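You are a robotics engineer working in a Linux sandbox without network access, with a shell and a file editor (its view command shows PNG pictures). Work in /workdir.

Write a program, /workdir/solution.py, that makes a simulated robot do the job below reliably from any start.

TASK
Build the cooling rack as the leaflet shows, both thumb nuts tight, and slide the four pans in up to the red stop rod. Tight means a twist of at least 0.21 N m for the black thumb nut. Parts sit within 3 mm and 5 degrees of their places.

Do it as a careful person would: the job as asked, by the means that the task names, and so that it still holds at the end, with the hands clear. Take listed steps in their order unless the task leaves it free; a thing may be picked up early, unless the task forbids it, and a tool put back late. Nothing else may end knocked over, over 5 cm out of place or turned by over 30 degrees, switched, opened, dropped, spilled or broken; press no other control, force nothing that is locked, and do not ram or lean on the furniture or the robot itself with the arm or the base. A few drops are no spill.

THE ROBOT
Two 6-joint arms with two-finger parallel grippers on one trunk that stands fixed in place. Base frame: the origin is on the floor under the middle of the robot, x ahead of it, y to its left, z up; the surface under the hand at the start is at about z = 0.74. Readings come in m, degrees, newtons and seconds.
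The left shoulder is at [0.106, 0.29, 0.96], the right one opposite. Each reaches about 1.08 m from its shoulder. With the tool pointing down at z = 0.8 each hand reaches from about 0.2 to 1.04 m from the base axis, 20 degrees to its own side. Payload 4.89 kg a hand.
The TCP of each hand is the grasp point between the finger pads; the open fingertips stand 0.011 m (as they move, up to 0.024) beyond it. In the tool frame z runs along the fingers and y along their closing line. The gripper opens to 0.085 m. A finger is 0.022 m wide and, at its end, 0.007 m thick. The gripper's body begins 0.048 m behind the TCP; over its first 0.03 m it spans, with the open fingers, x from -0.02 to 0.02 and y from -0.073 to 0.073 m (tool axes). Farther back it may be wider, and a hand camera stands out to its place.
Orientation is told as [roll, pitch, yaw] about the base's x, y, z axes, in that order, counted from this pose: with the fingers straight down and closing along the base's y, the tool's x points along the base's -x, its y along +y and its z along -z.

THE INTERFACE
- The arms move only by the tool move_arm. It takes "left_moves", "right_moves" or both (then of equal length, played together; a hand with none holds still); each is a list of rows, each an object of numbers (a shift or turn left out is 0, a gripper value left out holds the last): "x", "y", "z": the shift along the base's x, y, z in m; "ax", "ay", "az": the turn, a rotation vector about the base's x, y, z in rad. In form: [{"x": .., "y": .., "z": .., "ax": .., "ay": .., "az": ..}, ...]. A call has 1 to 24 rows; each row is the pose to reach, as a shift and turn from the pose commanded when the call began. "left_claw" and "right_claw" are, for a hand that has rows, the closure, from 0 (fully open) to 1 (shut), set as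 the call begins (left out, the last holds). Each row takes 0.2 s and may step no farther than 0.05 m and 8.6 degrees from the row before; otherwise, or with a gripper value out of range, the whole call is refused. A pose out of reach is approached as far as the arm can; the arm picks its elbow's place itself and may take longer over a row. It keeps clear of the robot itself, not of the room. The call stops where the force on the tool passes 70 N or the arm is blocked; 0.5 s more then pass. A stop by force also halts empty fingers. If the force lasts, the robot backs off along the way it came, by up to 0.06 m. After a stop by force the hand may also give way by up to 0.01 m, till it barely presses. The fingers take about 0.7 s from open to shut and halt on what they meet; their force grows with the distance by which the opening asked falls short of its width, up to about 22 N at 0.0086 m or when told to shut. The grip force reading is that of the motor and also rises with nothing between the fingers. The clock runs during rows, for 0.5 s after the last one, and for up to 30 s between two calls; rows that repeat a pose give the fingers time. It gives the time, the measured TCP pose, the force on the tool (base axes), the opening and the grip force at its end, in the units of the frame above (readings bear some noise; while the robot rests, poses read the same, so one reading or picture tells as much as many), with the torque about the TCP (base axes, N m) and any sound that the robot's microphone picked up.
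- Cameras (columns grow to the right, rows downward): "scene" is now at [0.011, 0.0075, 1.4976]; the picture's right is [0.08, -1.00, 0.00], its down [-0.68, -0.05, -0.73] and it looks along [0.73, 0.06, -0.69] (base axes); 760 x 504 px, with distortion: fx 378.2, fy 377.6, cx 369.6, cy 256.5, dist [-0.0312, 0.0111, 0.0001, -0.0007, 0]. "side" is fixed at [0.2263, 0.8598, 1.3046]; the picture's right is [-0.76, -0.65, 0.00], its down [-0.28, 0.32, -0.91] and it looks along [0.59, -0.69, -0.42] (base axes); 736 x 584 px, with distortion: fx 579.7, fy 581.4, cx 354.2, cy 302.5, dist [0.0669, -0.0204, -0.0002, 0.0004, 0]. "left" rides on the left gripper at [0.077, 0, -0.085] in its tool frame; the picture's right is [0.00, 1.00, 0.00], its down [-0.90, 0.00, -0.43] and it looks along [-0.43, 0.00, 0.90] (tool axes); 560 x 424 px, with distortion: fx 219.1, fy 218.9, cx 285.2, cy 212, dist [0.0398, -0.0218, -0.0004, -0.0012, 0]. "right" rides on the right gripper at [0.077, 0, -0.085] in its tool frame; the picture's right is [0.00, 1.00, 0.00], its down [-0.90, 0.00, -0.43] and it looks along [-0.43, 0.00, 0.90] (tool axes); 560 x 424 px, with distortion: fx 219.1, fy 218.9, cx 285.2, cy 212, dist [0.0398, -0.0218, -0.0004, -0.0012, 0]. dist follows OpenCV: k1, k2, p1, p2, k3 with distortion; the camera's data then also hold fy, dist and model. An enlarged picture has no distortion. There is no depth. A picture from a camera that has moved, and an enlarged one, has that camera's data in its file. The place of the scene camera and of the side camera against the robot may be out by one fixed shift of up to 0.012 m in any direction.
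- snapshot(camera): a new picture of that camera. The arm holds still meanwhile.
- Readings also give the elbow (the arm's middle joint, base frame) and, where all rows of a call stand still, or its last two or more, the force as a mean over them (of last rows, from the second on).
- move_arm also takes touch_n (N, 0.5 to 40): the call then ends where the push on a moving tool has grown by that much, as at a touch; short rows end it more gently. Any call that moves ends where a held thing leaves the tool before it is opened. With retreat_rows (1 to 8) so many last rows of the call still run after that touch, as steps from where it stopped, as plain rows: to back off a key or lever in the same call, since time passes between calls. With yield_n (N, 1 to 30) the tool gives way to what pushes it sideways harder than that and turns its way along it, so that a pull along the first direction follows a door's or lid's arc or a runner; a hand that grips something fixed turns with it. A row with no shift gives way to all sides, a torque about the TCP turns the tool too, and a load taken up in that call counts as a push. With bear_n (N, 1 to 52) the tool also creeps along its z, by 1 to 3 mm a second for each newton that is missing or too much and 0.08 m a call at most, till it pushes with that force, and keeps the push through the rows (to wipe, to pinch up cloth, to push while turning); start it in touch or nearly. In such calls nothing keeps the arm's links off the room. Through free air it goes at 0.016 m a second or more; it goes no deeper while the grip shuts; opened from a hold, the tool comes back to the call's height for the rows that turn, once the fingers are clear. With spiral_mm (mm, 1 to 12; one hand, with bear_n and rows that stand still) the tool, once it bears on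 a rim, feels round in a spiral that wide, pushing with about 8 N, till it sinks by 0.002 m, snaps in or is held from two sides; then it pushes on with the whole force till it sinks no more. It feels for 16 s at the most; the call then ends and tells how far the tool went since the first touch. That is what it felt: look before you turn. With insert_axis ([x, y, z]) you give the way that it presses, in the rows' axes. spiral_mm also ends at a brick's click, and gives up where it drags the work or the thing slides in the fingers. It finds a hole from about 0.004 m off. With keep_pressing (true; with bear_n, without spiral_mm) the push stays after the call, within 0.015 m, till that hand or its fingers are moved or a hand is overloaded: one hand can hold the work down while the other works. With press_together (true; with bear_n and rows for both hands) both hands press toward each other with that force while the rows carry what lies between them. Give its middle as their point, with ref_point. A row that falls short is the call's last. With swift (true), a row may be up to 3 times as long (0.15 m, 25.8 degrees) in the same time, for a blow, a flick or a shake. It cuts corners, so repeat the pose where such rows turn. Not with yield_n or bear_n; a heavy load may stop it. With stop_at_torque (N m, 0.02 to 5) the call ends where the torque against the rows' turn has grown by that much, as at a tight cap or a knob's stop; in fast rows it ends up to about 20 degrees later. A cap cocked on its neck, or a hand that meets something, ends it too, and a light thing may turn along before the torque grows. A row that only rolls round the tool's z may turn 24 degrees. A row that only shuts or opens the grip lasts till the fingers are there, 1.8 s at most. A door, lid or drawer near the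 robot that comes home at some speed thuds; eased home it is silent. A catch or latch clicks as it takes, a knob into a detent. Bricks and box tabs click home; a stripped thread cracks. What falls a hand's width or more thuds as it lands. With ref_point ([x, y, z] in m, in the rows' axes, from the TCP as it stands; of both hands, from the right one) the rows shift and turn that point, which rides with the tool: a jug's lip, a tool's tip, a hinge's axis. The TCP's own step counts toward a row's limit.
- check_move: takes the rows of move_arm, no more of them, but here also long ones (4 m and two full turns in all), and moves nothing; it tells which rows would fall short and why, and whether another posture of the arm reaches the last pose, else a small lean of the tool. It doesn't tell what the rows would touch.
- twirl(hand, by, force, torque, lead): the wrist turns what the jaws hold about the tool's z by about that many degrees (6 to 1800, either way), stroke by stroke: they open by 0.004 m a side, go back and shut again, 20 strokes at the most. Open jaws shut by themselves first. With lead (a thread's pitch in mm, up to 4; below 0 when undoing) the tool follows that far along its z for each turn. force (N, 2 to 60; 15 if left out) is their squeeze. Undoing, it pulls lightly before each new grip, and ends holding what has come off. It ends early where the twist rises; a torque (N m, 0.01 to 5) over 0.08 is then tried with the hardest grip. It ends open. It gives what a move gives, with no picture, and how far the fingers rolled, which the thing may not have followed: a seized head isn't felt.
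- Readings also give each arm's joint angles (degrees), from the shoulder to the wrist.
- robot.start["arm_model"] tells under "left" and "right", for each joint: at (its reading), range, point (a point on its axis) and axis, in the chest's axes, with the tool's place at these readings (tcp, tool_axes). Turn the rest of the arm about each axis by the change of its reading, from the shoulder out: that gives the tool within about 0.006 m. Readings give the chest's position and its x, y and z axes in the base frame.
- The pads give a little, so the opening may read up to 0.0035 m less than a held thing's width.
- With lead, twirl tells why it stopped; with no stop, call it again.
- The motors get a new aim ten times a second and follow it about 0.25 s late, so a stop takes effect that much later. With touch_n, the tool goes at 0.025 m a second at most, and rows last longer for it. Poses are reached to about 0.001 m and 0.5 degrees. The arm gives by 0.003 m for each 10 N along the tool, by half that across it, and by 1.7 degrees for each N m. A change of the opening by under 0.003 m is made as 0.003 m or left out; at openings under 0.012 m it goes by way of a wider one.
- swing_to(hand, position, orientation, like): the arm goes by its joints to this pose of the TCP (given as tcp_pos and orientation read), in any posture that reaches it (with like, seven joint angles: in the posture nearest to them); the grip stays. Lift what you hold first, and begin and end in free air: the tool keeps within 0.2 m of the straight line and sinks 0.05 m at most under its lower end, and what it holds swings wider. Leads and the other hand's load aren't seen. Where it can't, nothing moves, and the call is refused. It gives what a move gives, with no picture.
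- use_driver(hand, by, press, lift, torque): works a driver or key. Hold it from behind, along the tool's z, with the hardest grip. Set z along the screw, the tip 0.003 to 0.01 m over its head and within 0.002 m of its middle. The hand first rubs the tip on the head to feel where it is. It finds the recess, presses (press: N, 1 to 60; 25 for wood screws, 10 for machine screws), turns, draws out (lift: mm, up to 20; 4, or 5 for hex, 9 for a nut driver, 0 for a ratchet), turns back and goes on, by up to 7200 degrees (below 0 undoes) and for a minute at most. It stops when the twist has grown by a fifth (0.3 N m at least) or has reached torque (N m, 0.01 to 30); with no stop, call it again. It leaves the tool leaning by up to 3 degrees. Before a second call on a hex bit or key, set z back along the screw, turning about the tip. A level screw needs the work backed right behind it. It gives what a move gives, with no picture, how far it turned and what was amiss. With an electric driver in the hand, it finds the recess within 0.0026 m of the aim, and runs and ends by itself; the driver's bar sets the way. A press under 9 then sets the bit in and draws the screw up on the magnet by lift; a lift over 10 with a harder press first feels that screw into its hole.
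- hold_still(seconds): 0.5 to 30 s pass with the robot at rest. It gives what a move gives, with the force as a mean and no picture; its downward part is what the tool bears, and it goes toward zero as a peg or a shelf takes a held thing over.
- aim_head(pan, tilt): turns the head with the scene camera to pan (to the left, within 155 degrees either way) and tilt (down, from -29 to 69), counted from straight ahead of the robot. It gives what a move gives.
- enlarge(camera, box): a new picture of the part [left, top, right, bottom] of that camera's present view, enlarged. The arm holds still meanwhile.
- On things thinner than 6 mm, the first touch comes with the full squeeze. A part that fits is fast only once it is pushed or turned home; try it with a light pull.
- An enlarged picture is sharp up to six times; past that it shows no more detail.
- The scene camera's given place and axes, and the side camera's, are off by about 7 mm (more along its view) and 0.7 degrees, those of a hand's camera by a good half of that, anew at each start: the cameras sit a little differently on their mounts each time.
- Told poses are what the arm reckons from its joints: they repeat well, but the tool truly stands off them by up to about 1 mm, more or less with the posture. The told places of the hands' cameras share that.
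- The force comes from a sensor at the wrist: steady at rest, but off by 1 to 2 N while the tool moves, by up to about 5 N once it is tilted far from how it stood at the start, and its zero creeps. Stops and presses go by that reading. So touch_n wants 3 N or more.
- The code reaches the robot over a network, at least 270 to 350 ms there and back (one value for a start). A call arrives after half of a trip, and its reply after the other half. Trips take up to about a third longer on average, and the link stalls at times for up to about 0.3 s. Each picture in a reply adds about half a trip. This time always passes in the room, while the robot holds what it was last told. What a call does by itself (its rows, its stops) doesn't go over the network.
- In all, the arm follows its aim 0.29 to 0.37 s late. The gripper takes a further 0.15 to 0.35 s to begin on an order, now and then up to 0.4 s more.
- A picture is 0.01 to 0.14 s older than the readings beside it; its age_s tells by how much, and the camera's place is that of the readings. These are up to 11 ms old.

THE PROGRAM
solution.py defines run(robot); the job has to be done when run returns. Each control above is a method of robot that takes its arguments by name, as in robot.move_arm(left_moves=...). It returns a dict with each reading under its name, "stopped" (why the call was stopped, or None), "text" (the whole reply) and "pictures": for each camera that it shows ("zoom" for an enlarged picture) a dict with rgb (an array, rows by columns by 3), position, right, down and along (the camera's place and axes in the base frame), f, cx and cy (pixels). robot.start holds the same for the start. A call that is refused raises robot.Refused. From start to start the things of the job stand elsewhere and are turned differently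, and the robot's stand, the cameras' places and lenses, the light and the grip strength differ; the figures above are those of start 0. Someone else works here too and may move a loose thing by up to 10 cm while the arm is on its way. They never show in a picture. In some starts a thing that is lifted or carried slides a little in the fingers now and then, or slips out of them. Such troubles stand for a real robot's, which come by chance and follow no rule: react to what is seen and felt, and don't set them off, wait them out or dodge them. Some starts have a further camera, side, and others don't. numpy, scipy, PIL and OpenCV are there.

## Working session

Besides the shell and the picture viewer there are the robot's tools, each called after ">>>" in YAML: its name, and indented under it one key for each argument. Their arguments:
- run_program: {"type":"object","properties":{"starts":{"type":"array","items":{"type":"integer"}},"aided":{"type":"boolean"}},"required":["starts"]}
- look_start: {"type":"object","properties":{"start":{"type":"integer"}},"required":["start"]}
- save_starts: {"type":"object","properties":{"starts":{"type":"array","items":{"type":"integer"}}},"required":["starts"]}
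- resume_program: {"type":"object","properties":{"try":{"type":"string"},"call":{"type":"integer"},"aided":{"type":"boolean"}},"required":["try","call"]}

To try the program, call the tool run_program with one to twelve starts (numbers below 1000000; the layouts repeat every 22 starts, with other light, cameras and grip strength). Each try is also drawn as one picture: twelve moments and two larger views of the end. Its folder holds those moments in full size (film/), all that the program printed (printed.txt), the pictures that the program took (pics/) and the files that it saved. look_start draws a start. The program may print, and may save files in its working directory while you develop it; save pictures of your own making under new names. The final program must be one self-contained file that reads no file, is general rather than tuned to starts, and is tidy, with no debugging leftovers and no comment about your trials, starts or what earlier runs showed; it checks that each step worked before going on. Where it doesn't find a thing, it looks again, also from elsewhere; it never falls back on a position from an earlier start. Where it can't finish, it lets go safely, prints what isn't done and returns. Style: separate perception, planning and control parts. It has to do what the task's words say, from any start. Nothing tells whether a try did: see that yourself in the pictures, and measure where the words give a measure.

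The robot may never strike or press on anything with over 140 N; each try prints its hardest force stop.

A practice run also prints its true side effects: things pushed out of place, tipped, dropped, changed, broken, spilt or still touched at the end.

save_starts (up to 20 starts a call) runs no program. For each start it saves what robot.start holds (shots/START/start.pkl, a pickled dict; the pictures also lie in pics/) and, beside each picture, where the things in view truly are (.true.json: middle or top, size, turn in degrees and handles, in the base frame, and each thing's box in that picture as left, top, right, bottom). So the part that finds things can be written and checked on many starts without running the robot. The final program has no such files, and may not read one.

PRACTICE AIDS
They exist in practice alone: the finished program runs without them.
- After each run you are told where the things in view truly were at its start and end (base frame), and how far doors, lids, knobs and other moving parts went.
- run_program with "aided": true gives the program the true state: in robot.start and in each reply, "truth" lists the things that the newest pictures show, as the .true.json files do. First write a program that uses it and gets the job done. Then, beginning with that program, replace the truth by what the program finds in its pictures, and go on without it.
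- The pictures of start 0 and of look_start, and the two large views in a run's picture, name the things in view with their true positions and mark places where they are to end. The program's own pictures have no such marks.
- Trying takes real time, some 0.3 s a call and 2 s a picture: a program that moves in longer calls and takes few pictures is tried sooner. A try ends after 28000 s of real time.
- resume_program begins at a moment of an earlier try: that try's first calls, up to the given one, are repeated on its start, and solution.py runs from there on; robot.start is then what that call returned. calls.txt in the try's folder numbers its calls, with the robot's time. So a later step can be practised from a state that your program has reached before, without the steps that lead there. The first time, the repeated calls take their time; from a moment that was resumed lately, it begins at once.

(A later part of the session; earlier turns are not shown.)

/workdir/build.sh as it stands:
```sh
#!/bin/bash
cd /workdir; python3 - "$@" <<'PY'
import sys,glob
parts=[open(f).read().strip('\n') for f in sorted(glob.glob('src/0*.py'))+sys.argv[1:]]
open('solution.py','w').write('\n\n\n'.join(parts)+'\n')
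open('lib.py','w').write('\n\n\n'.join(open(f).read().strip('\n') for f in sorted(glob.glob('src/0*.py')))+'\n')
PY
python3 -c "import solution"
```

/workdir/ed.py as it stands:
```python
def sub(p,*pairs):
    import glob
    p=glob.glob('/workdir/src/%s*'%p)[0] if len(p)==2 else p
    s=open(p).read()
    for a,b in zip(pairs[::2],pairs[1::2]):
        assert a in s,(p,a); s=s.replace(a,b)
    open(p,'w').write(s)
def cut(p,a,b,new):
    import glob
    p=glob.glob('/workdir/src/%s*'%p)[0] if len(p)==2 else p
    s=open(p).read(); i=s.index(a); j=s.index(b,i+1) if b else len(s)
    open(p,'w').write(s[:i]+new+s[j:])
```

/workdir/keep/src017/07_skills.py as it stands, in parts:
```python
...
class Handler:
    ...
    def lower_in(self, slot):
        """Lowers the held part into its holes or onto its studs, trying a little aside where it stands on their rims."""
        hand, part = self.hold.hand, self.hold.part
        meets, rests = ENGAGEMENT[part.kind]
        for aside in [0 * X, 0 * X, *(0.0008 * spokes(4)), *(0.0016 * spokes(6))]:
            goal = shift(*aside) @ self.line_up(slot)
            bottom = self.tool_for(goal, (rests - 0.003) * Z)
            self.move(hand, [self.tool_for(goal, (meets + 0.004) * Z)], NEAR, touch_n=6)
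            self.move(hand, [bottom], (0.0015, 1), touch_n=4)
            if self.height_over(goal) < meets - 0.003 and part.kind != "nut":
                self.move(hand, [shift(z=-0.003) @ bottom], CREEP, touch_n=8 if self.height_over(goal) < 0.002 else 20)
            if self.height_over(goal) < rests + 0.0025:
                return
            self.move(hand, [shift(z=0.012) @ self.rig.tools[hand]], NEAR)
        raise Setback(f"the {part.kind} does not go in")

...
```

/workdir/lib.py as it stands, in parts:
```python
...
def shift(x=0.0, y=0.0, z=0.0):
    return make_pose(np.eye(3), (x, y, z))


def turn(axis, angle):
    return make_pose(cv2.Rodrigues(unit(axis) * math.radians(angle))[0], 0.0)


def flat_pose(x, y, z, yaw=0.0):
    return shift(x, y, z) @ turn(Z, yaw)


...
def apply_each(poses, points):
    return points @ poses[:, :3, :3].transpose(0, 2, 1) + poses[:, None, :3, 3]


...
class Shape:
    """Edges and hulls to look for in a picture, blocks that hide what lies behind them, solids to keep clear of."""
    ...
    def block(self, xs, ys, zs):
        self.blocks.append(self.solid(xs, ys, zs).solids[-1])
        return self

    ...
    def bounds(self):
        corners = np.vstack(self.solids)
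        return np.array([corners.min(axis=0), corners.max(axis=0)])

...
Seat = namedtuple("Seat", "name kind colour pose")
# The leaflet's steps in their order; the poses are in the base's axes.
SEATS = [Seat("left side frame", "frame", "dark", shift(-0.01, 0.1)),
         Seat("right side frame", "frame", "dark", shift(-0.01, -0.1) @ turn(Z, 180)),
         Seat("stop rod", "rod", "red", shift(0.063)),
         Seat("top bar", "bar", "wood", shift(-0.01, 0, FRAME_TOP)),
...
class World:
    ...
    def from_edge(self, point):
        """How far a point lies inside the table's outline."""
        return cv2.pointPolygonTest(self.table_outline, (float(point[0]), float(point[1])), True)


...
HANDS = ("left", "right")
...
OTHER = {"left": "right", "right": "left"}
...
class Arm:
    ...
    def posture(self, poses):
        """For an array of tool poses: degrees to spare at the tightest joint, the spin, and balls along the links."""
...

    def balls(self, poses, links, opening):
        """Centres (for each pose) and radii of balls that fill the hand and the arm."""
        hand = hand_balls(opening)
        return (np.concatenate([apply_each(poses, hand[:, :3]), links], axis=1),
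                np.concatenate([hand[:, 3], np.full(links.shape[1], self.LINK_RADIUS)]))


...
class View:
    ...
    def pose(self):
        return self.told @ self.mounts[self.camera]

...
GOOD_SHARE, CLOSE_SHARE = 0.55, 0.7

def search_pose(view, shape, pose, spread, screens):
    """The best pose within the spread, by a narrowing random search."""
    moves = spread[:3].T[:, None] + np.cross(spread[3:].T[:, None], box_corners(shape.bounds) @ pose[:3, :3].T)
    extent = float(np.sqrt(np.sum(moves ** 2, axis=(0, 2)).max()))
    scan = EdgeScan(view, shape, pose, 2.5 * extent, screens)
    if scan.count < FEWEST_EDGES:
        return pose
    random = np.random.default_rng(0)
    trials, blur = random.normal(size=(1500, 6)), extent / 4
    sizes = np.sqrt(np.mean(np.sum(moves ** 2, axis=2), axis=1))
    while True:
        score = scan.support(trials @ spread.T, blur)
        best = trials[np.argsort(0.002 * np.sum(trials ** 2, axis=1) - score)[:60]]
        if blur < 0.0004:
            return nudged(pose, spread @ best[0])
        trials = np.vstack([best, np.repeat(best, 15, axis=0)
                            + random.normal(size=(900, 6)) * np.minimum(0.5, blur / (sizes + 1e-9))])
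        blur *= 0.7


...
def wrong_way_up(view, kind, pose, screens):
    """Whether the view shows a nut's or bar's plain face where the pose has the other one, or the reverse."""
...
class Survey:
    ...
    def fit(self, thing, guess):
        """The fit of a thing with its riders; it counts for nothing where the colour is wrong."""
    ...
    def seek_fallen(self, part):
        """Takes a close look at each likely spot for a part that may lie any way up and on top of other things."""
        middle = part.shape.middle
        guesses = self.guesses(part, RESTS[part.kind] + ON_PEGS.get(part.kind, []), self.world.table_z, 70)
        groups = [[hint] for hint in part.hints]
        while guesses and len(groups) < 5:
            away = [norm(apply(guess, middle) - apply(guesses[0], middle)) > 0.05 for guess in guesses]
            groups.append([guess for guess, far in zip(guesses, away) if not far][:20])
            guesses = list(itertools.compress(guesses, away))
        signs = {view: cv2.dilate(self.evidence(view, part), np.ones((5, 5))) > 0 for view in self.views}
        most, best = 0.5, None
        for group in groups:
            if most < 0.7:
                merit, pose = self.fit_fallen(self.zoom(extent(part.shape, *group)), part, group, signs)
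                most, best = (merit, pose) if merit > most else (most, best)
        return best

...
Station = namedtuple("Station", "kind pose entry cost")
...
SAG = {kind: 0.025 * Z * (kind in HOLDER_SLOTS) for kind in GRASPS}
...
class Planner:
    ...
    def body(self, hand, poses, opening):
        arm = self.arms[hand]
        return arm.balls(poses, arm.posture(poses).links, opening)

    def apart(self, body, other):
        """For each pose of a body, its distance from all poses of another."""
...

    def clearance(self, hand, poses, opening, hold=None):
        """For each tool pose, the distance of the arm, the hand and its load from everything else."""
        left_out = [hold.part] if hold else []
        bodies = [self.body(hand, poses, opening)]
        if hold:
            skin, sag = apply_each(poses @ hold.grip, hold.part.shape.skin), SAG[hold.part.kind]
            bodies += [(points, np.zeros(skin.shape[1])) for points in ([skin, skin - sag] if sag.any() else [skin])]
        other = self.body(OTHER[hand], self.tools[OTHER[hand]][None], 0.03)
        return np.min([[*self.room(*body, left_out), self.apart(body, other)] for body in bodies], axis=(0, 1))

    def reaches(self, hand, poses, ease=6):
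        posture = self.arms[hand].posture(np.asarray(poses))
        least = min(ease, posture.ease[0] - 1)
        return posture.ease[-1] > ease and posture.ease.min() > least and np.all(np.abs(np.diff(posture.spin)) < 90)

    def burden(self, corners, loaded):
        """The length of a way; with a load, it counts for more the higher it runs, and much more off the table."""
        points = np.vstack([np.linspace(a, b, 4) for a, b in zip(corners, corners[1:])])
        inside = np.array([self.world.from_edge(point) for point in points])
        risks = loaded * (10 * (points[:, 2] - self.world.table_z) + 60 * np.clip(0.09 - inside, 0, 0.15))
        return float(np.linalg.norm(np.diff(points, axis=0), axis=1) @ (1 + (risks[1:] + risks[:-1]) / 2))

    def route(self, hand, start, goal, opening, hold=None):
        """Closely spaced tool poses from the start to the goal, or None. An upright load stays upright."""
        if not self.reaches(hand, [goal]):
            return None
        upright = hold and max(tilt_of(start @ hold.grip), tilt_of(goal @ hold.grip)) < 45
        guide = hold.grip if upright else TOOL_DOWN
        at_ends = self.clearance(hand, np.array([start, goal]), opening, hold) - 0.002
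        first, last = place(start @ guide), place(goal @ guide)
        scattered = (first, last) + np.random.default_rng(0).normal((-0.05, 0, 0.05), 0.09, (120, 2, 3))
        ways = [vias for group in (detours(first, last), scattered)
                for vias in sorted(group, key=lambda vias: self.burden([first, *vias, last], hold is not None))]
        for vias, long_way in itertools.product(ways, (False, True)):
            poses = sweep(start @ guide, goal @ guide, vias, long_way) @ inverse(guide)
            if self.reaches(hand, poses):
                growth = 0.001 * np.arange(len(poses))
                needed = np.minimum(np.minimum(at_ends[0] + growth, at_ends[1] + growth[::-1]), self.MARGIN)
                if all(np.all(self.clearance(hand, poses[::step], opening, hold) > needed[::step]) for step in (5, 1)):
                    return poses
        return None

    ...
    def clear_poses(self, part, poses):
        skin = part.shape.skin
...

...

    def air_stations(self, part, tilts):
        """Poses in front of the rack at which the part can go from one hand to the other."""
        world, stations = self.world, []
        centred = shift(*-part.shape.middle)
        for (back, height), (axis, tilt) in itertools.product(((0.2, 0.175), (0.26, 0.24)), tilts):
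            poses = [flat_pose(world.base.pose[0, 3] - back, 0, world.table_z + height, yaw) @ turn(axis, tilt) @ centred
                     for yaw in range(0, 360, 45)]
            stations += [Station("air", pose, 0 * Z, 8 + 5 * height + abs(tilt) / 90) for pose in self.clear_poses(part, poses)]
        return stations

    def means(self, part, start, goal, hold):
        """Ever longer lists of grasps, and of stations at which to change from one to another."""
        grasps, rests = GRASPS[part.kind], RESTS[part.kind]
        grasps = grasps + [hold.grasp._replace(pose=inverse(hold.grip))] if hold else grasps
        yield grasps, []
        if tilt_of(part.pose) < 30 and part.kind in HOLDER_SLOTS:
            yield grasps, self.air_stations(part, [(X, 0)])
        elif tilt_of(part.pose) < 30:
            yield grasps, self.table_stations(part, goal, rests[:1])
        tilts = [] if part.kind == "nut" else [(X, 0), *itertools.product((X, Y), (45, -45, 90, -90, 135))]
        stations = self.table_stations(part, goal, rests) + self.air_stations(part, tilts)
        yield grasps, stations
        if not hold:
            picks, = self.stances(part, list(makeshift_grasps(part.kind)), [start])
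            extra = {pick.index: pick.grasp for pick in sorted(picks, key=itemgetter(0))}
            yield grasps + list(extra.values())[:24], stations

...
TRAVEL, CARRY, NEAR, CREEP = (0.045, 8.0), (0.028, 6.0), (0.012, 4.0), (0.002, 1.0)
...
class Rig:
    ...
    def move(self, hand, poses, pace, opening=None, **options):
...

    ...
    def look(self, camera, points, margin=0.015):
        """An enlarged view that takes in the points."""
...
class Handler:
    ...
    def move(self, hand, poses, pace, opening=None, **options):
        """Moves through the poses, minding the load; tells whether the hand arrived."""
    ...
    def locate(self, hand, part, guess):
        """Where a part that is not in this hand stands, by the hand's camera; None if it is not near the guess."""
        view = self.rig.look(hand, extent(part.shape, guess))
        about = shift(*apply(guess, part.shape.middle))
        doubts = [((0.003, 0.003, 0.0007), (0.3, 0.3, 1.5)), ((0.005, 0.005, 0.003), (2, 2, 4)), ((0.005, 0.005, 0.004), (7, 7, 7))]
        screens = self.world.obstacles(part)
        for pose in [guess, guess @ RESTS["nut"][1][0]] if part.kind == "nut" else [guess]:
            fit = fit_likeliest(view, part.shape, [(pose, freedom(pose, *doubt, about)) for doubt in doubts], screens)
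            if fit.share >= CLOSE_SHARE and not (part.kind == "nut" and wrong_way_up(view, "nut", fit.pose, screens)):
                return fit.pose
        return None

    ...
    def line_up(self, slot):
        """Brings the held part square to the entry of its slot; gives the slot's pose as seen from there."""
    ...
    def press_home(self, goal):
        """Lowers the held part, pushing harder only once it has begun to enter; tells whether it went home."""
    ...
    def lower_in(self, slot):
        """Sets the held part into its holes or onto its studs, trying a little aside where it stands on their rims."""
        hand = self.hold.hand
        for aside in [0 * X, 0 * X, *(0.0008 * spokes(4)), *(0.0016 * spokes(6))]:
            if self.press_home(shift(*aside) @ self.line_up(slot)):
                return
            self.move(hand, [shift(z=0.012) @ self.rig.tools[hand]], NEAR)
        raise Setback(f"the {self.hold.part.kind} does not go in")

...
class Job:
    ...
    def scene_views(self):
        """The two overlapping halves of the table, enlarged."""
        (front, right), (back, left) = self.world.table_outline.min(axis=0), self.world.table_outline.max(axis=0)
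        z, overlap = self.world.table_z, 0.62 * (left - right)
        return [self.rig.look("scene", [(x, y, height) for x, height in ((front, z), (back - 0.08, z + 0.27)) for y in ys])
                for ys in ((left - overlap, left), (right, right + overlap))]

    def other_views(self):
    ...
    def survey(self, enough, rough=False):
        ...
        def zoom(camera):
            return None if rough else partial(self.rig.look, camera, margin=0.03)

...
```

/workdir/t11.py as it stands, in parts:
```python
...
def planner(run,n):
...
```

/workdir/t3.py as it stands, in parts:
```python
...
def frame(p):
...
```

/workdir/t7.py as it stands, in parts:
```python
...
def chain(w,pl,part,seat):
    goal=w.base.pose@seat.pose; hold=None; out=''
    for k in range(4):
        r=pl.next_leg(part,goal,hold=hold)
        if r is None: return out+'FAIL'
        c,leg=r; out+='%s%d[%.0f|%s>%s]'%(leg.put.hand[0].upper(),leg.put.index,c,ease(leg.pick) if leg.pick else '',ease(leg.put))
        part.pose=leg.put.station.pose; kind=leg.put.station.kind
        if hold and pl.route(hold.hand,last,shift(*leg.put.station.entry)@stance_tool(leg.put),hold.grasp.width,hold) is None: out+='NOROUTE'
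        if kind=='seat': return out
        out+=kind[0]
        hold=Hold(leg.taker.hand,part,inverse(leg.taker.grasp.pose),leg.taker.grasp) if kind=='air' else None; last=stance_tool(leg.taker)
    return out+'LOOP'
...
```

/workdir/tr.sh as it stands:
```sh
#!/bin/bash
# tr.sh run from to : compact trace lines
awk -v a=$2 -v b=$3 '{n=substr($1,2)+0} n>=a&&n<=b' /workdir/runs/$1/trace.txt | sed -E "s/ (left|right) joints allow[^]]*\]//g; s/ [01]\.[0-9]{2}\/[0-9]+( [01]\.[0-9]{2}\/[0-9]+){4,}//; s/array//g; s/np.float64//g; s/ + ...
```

```bash
cd /workdir; ./tr.sh 019_start27 112 131 . 230; ./tr.sh 019_start29 44 102 'fit_fallen|locate|next_leg|##|regard' 200
```

```text
[112 300s] mv r 6 [0.794 -0.1495 0.9776] [0.4 -30.4 -0.5] F [-0.7 1.2 1.4] M [-0.11 0.05 -0.06] w 0.0296 0.0
[113 300s] rack_in [ 0.1 -0.1 0.3 -0. 0. 0. ] 0.74/818
[113 300s] misfit (frame ([-0.1 0.  -0.4 0.1 0.1 -0.2])) 0.88/329 0.88/325 0.74/818
[113 300s] ## The right side frame is in place.
[113 300s] ===== stop rod
[114 306s] mv r 17 [0.3996 -0.7599 0.9998] [-0.2 -0.5 0.2] F [0.2 0.1 0.2] M [-0.03 0.03 0.0] w 0.0296 0.1
[116 306s] survey le[1139 -326 868] ba[869 -49 749] ho[909 398 748] ba[ 734 -436 752] nu[ 951 -468 746] nu[ 710 -515 746] pa[ 686 -304 749] pa[704 193 749] pa[1024 185 748] pa[ 895 -326 749]
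[116 306s] next_leg ((0.2) left 1 seat) 
[117 311s] mv l 13 [0.7828 0.3903 0.9328] [-0.3 -44.7 1.3] F [-0.4 0.9 1.9] M [-0.09 0.17 -0.16] w 0.0296 0.0
[118 311s] locate (rod ([ 0.5 -0.3 -0.6 0.3 0.1 -0. ])) 0.94/145
[119 315s] mv l 6 {touch_n: 6} [0.8259 0.391 0.8903] [0.4 -44.4 0.8] F [-0.5 0.8 2.3] M [-0.07 0.19 -0.13] w 0.0296 0.1
[120 317s] mv l 1 [0.8258 0.391 0.8903] [0.4 -44.4 0.8] F [-0.6 1.0 2.5] M [-0.12 0.22 -0.16] w 0.0112 33.4
[121 317s] regard (rod toolframe ([ 0.6 -0.3 0.5 0.1 0.4 -0.1]) ([-0.6 -0.  1.9]) 0.99) 0.92/90
[122 321s] mv l 10 [0.8261 0.3909 0.9447] [0.4 -44.4 0.8] F [-0.5 1.1 0.8] M [-0.09 0.12 -0.15] w 0.0117 33.9
[123 325s] mv l 14 [0.7718 0.0982 0.9754] [0.5 -45.0 0.3] F [-1.2 0.5 0.8] M [-0.02 0.05 -0.11] w 0.0117 33.7
[124 328s] mv l 14 [0.9323 -0.0491 0.945] [0.3 -45.3 -0.2] F [-0.6 1.0 1.7] M [-0.08 0.19 -0.14] w 0.0117 33.8
[125 328s] regard (rod toolframe ([ 0.7 0.  1.6 -0.5 -0.4 0.5]) ([-0.6 -0.  1.9]) 0.46)
[125 328s] rack_in [-0.7 0.3 0. 0.1 -0. -0.1] 0.67/685
[126 333s] mv l 3 {touch_n: 6} [0.931 -0.0496 0.9106] [-0.5 -45.3 0.3] F [0.0 0.5 1.6] M [-0.02 0.25 -0.08] w 0.0117 33.4
[127 336s] mv l 15 {touch_n: 4} [0.9314 -0.0495 0.9034] [-0.7 -45.0 0.1] F [0.3 1.2 1.7] M [0.04 0.06 -0.1] w 0.0117 33.1 stopped in row 9: the force on the tool changed by as much as was asked; the commanded pose now li
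[128 338s] mv l 9 {touch_n: 11} [0.9312 -0.0494 0.9034] [-0.8 -45.0 0.2] F [0.6 0.8 2.6] M [0.02 0.13 -0.1] w 0.0117 33.9 stopped in row 6: the force on the tool changed by as much as was asked; the commanded pose now li
[129 339s] mv l 2 [0.9318 -0.0496 0.9148] [-0.9 -44.9 0.3] F [-1.0 0.6 0.1] M [-0.02 0.0 -0.1] w 0.0117 33.7
[130 339s] regard (rod toolframe ([ 0.3 -0.1 -0.2 0.3 -0.  -0.3]) ([-0.6 -0.  1.9]) 0.48)
[130 339s] rack_in [-0.6 0.2 -0.1 0.1 0. -0. ] 0.66/748
[130 339s] install raised [0.48/122 0.43/127 0.28/90 0.28/97 0.30/108 0.26/108 0.36/96 0.33/92 0.66/748]
[130 339s] ## Trying again: the left hand has no clear way.
[130 339s] ===== stop rod
[44 101s] ## Trying again: the frame slipped out of the fingers.
[48 106s] fit_fallen (frame 7 ([809 407 888]) tilt 2 merit 0.40)
[49 106s] fit_fallen (frame 6 ([747 373 881]) tilt 5 merit 0.35)
[50 106s] fit_fallen (frame 3 ([732 379 861]) tilt 12 merit 0.36)
[51 106s] fit_fallen (frame 6 ([713 15 773]) tilt 100 merit 0.71)
[51 106s] next_leg ((17.4) right 13 air) 
[51 106s] next_leg ((0.1) left 1 seat) 
[51 106s] next_leg ((17.4) right 13 air) 
[53 139s] locate (frame ([ 0.8 1.2 -0.6 0.  0.  0.1])) 0.77/774 0.75/774 0.76/774
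[56 146s] regard (frame toolframe ([ 0.  0.8 0.  -0.1 0.1 -0.3]) ([ 0.4 0.  -0.5]) 0.81) 0.80/513
[59 154s] regard (frame toolframe ([ 0.1 0.2 0.  -0.2 -0.1 0. ]) ([ 0.4 0.  -0.5]) 0.81) 0.80/513
[61 159s] locate (frame None) 0.68/348 0.69/348 0.69/348
[61 159s] ## Trying again: the frame no longer lies as it was seen.
[65 164s] fit_fallen (bar 1 ([ 876 -450 753]) tilt 0 merit 0.00)
[66 164s] fit_fallen (bar 20 ([814 347 767]) tilt 68 merit 0.73)
[67 164s] fit_fallen (nut 1 ([ 944 -552 746]) tilt 0 merit 0.00)
[68 164s] fit_fallen (nut 6 ([1073 -43 753]) tilt 90 merit 0.00)
[69 164s] fit_fallen (nut 14 ([1155 -5 745]) tilt 8 merit 0.49)
[70 164s] fit_fallen (nut 20 ([ 752 -175 754]) tilt 90 merit 0.47)
[71 164s] fit_fallen (nut 20 ([ 833 -647 753]) tilt 90 merit 0.43)
[72 164s] fit_fallen (nut 1 ([ 740 -538 745]) tilt 8 merit 0.04)
[73 164s] fit_fallen (nut 6 ([1073 -43 753]) tilt 90 merit 0.00)
[74 164s] fit_fallen (nut 14 ([1155 -5 745]) tilt 8 merit 0.49)
[75 164s] fit_fallen (nut 20 ([ 753 -175 754]) tilt 90 merit 0.48)
[76 164s] fit_fallen (nut 20 ([ 833 -647 753]) tilt 91 merit 0.43)
[77 164s] fit_fallen (nut 1 ([ 944 -553 746]) tilt 0 merit 0.00)
[78 164s] fit_fallen (nut 6 ([1073 -43 753]) tilt 90 merit 0.00)
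[79 164s] fit_fallen (nut 14 ([1143 1 753]) tilt 90 merit 0.50)
[80 164s] fit_fallen (nut 20 ([ 753 -175 754]) tilt 90 merit 0.46)
[81 164s] fit_fallen (nut 20 ([ 833 -647 753]) tilt 90 merit 0.43)
[82 164s] fit_fallen (nut 1 ([ 740 -538 745]) tilt 8 merit 0.04)
[83 164s] fit_fallen (nut 8 ([1070 -44 753]) tilt 90 merit 0.00)
[84 164s] fit_fallen (nut 14 ([1162 -9 754]) tilt 90 merit 0.33)
[85 164s] fit_fallen (nut 20 ([ 753 -175 754]) tilt 90 merit 0.49)
[86 164s] fit_fallen (nut 16 ([ 833 -647 753]) tilt 90 merit 0.43)
[86 164s] next_leg ((13.9) right 14 air) 
[88 217s] regard (frame toolframe ([ 0.  -0.  0.  -0.1 -0.  0. ]) ([ 0.4 0.  -0.5]) 0.81) 0.81/513
[90 222s] locate (frame None) 0.69/350 0.70/324 0.69/324
[90 222s] ## Trying again: the frame no longer lies as it was seen.
[94 228s] fit_fallen (nut 1 ([ 739 -543 745]) tilt 8 merit 0.04)
[95 228s] fit_fallen (nut 7 ([1045 -74 753]) tilt 90 merit 0.00)
[96 228s] fit_fallen (nut 13 ([1166 -11 754]) tilt 90 merit 0.34)
[97 228s] fit_fallen (nut 12 ([1257 -30 748]) tilt 159 merit 0.40)
[98 228s] fit_fallen (nut 20 ([ 722 -169 774]) tilt 99 merit 0.55)
[98 228s] next_leg ((13.9) right 14 air) 
[100 243s] regard (frame toolframe ([-0.  -0.1 -0.1 -0.  -0.1 0. ]) ([ 0.4 0.  -0.5]) 0.79) 0.79/494
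[102 248s] locate (frame None) 0.69/349 0.70/349 0.70/349
[102 248s] ## Giving up: the frame no longer lies as it was seen.
```

```bash
cd /workdir; cat > e1.py <<'EOF'
from ed import *
cut('05','    def clearance(','    def reaches(','''    def clearance(self, hand, poses, opening, hold=None):
        """For each tool pose, the distance of the arm, the hand and its load from everything else."""
        other = self.body(OTHER[hand], self.tools[OTHER[hand]][None], 0.03)

        def room(*body):
            return np.min([*self.room(*body, [hold.part] if hold else []), self.apart(body, other)], axis=0)

        rooms = [room(*self.body(hand, poses, opening))]
        if hold:
            skin, sag = apply_each(poses @ hold.grip, hold.part.shape.skin), SAG[hold.part.kind]
            rooms.append(room(skin, np.zeros(skin.shape[1])))
            if sag.any():
                rooms.append(np.maximum(room(skin - sag, np.zeros(skin.shape[1])), rooms[-1] / 3))
        return np.min(rooms, axis=0)

''')
cut('05','    def air_stations(','    def means(','''    def air_stations(self, part, tilts):
        """Poses at which the part can go from one hand to the other: best low and far from the table's edge."""
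        world, stations = self.world, []
        spots = [(0.04, 0.18), (0.08, 0.18), (0.13, 0.18), (0.2, 0.175), (0.26, 0.24)]
        for (back, height), (axis, tilt) in itertools.product(spots, tilts):
            spot = (world.base.pose[0, 3] - back, 0, world.table_z + height)
            poses = [flat_pose(*spot, yaw) @ turn(axis, tilt) @ shift(*-part.shape.middle) for yaw in range(0, 360, 45)]
            cost = 7 + 5 * height + 25 * max(0.0, 0.22 - world.from_edge(spot)) + abs(tilt) / 90
            stations += [Station("air", pose, 0 * Z, cost) for pose in self.clear_poses(part, poses)]
        return stations

''')
sub('05','''    def burden(self, corners, loaded):''','''    def burden(self, corners, hold):''',
'''        inside = np.array([self.world.from_edge(point) for point in points])
        risks = loaded * (10 * (points[:, 2] - self.world.table_z) + 60 * np.clip(0.09 - inside, 0, 0.15))
''','''        risks = np.zeros(len(points))
        if hold:
            safe = max(0.09, hold.part.shape.bounds[1, 2])
            inside = np.array([self.world.from_edge(point) for point in points])
            risks = 10 * (points[:, 2] - self.world.table_z) + 5.4 * np.clip(1 - inside / safe, 0, 1.7)
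''','hold is not None))]','hold))]',
'''with a load, it counts for more the higher it runs, and much more off the table.''','''with a load, it counts for more the higher it runs and the nearer to the edge.''')
sub('01','''SEATS = [Seat("left side frame", "frame", "dark", shift(-0.01, 0.1)),
         Seat("right side frame", "frame", "dark", shift(-0.01, -0.1) @ turn(Z, 180)),
''','''SEATS = [Seat("right side frame", "frame", "dark", shift(-0.01, -0.1) @ turn(Z, 180)),
         Seat("left side frame", "frame", "dark", shift(-0.01, 0.1)),
''')
sub('07','''            if fit.share >= CLOSE_SHARE and not (part.kind == "nut" and wrong_way_up(view, "nut", fit.pose, screens)):
''','''            if convincing(fit) and not (part.kind == "nut" and wrong_way_up(view, "nut", fit.pose, screens)):
''','''            if self.press_home(shift(*aside) @ self.line_up(slot)):
                return
            self.move(hand, [shift(z=0.012) @ self.rig.tools[hand]], NEAR)
''','''            goal = shift(*aside) @ self.line_up(slot)
            above = self.rig.tools[hand]
            if self.press_home(goal):
                return
            self.move(hand, [shift(z=0.008) @ self.rig.tools[hand], above], NEAR)
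''')
sub('03','''def search_pose(''','''def convincing(fit):
    """Whether a fit from close by can be acted on; of many edges, a smaller share will do."""
    return fit.share >= np.interp(fit.count, (150, 300), (CLOSE_SHARE, 0.62))


def search_pose(''')
sub('08','''        return [self.rig.look("scene", [(x, y, height) for x, height in ((front, z), (back - 0.08, z + 0.27)) for y in ys])
                for ys in ((left - overlap, left), (right, right + overlap))]
''','''        corners = ((front, z), (back - 0.08, z + 0.27))
        views = [self.rig.look("scene", [(x, y, height) for x, height in corners for y in ys])
                 for ys in ((left - overlap, left), (right, right + overlap))]
        for view, hand in itertools.product(views, filter(self.handler.load, HANDS)):
            view.screens.append((self.planner.arms[hand].screen(self.rig.tools[hand]), np.eye(4)))
        return views
''','return None if rough else partial','return None if rough or self.handler.hold else partial')
sub('02','''    def balls(self, poses''','''    def screen(self, pose):
        """The links as something that blocks a camera's view, in the base frame."""
        shape = Shape()
        for centre in self.posture(pose[None]).links[0]:
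            shape.block(*(centre[:, None] + (-self.LINK_RADIUS, self.LINK_RADIUS)))
        return shape

    def balls(self, poses''')
EOF
python e1.py; ./build.sh exp/trace.py; sed -i "s/out+=kind\[0\]$/out+=kind[0]+'%.2f'%part.pose[0,3]/" t7.py; OMP_NUM_THREADS=1 timeout 500 python t7.py 0 1 2 3 4 5 6 7 8 9 10 11 12 13 14 15 16 17 18 19 20 21 > o1.txt; cut -c1-80 o1.txt; grep -c -E "FAIL|NOROUTE|LOOP" o1.txt; grep -oE "[bnp]:[^ ]*\][at][^ ]*" o1.txt | tr '\n' ' '; grep -h fit_fallen runs/01[79]_*/trace.txt | grep -E "merit 0.[5-9]" | sed -E "s/.*\('([a-z]+)'.*merit ([0-9.]+).*/\1\2/" | tr '\n' ' '
```

```text
0 5s f:L1[10|59>45]a0.84R14[0|>68] f:L1[0|58>73] r:L1[0|57>52] b:R2[2|55>38] n:R
1 7s f:L1[10|72>45]a0.84R14[0|>74] f:L1[0|70>57] r:R1[0|48>58] b:R1[1|56>48] n:R
2 6s f:L1[10|73>45]a0.84R14[0|>71] f:L1[0|70>71] r:L1[0|58>49] b:R1[1|58>36] n:R
3 6s f:L1[10|72>45]a0.84R14[0|>71] f:L1[0|70>71] r:L1[0|57>49] b:R1[2|50>36] n:R
4 5s f:L1[10|71>45]a0.84R14[0|>76] f:L1[0|69>64] r:L2[2|54>32] b:R1[1|55>46] n:R
5 5s f:L1[10|69>45]a0.84R14[0|>74] f:L1[0|70>68] r:L1[0|61>40] b:R1[1|48>42] n:R
6 5s f:L1[10|70>45]a0.84R14[0|>68] f:L1[0|68>73] r:L1[0|49>52] b:R2[2|54>38] n:R
7 5s f:L1[10|70>45]a0.84R14[0|>73] f:L1[0|69>68] r:L1[0|47>40] b:R1[1|61>41] n:R
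8 4s f:L1[10|66>45]a0.84R14[0|>74] f:L1[0|65>68] r:L1[0|47>40] b:R1[1|48>42] n:R
9 5s f:L1[11|67>42]a0.85R14[0|>70] f:L1[0|65>53] r:L2[7|52>21] b:R2[2|55>33] n:R
10 4s f:L1[10|65>45]a0.84R14[0|>74] f:L1[0|64>68] r:L1[0|54>41] b:R1[1|62>42] n:
11 5s f:L1[10|73>45]a0.84R14[0|>71] f:L1[0|74>71] r:L1[0|55>49] b:R1[1|65>36] n:
12 6s f:L1[10|73>45]a0.84R14[0|>76] f:L1[0|76>64] r:R1[0|40>55] b:R1[1|53>46] n:
13 5s f:L1[10|59>45]a0.84R14[0|>74] f:L1[0|59>68] r:L1[0|46>40] b:R1[1|50>42] n:
14 5s f:L1[10|74>45]a0.84R14[0|>74] f:L1[0|72>68] r:L1[0|55>40] b:R1[1|57>41] n:
15 5s f:L1[10|72>45]a0.84R14[0|>76] f:L1[0|71>64] r:L2[2|57>33] b:R1[1|62>46] n:
16 5s f:L1[11|65>42]a0.85R14[0|>72] f:L1[0|63>44] r:R1[0|51>51] b:R2[2|54>36] n:
17 5s f:L1[10|61>45]a0.84R14[0|>76] f:L1[0|64>64] r:R2[1|37>53] b:R1[1|58>46] n:
18 5s f:L1[10|62>45]a0.84R14[0|>68] f:L1[0|60>73] r:L1[0|52>52] b:R2[2|44>38] n:
19 4s f:L1[10|53>45]a0.84R14[0|>71] f:L1[0|53>71] r:L1[0|43>49] b:R1[2|50>36] n:
20 4s f:L1[10|59>45]a0.84R14[0|>73] f:L1[0|57>68] r:L1[0|52>40] b:R1[1|59>41] n:
21 5s f:L1[10|72>45]a0.84R14[0|>74] f:L1[0|71>68] r:L1[0|59>40] b:R1[1|59>42] n:
0
p:L2[10|55>50]t0.89R0[1|46>74] p:L2[10|55>53]t0.88L1[1|63>65] p:L2[10|51>62]t0.84L1[1|60>59] p:L2[10|53>62]t0.83L1[0|60>59] p:L2[11|55>57]t0.76R0[1|60>66] p:L2[10|53>60]t0.88L1[1|60>68] p:L2[10|57>52]t0.89L1[1|62>59] nut0.79 nut0.80 nut0.80 pan0.90 pan0.91 pan0.89 bar0.89 nut0.78 pan0.91 pan0.81 rod0.92 rod0.76 rod0.80 frame0.68 frame0.56 rod0.92 frame0.69 pan0.60 pan0.56 frame0.68 frame0.71 bar0.73 nut0.50 nut0.55 
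```

```bash
cd /workdir; OMP_NUM_THREADS=1 timeout 570 python t16.py '01[56]_*' | cut -c1-200
```

```text
start11 129 ['nut'] 3s [ 815 -443  746] t0 m0.76
_start4 376 ['pan'] 1s [ 703 -400  749] t0 m0.85
_start6 286 ['pan'] 1s [ 708 -196  749] t0 m0.85
_start8 211 ['nut'] 4s [ 900 -303  746] t0 m0.77
start12 107 ['bar'] 4s [ 637 -589  755] t119 m0.67 [ 631 -513  776] t74 m0.45
start12 141 ['nut'] 4s [ 761 -373  761] t90 m0.19
start13 107 ['bar'] 3s [ 762 -246  774] t1 m0.89
start13 140 ['nut'] 3s [1228    0  746] t0 m0.64
start13 156 ['nut'] 3s [ 830 -486  746] t180 m0.75
start13 176 ['nut'] 3s [ 790 -480  746] t180 m0.76
start13 196 ['nut'] 3s [ 753 -487  746] t180 m0.76
start14 131 ['nut'] 2s [ 800 -260  746] t180 m0.80
start14 163 ['nut'] 2s [ 800 -261  746] t180 m0.82
start14 177 ['nut'] 2s [ 794 -269  746] t180 m0.84
start15 115 ['bar'] 2s [ 782 -545  753] t0 m0.88
start15 148 ['nut'] 4s [ 894 -240  753] t90 m0.67
start15 164 ['nut'] 3s [ 907 -336  748] t1 m0.82
start16 109 ['bar'] 5s [ 807 -368  760] t131 m0.82
start17 109 ['bar'] 4s [ 691 -423  766] t6 m0.82
start17 141 ['nut'] 2s [ 642 -532  746] t0 m0.83
start17 156 ['nut'] 3s [ 721 -433  746] t180 m0.79
start17 170 ['nut'] 3s [ 721 -433  746] t180 m0.78
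start17 184 ['nut'] 3s [ 721 -433  746] t180 m0.79
```

```bash
cd /workdir && python - <<'EOF'
from ed import *
sub('04','most, best = 0.5, None','most, best = 0.5 if part.kind == "frame" else 0.58, None')
EOF
./build.sh exp/trace.py
```

```text
(no output)
```

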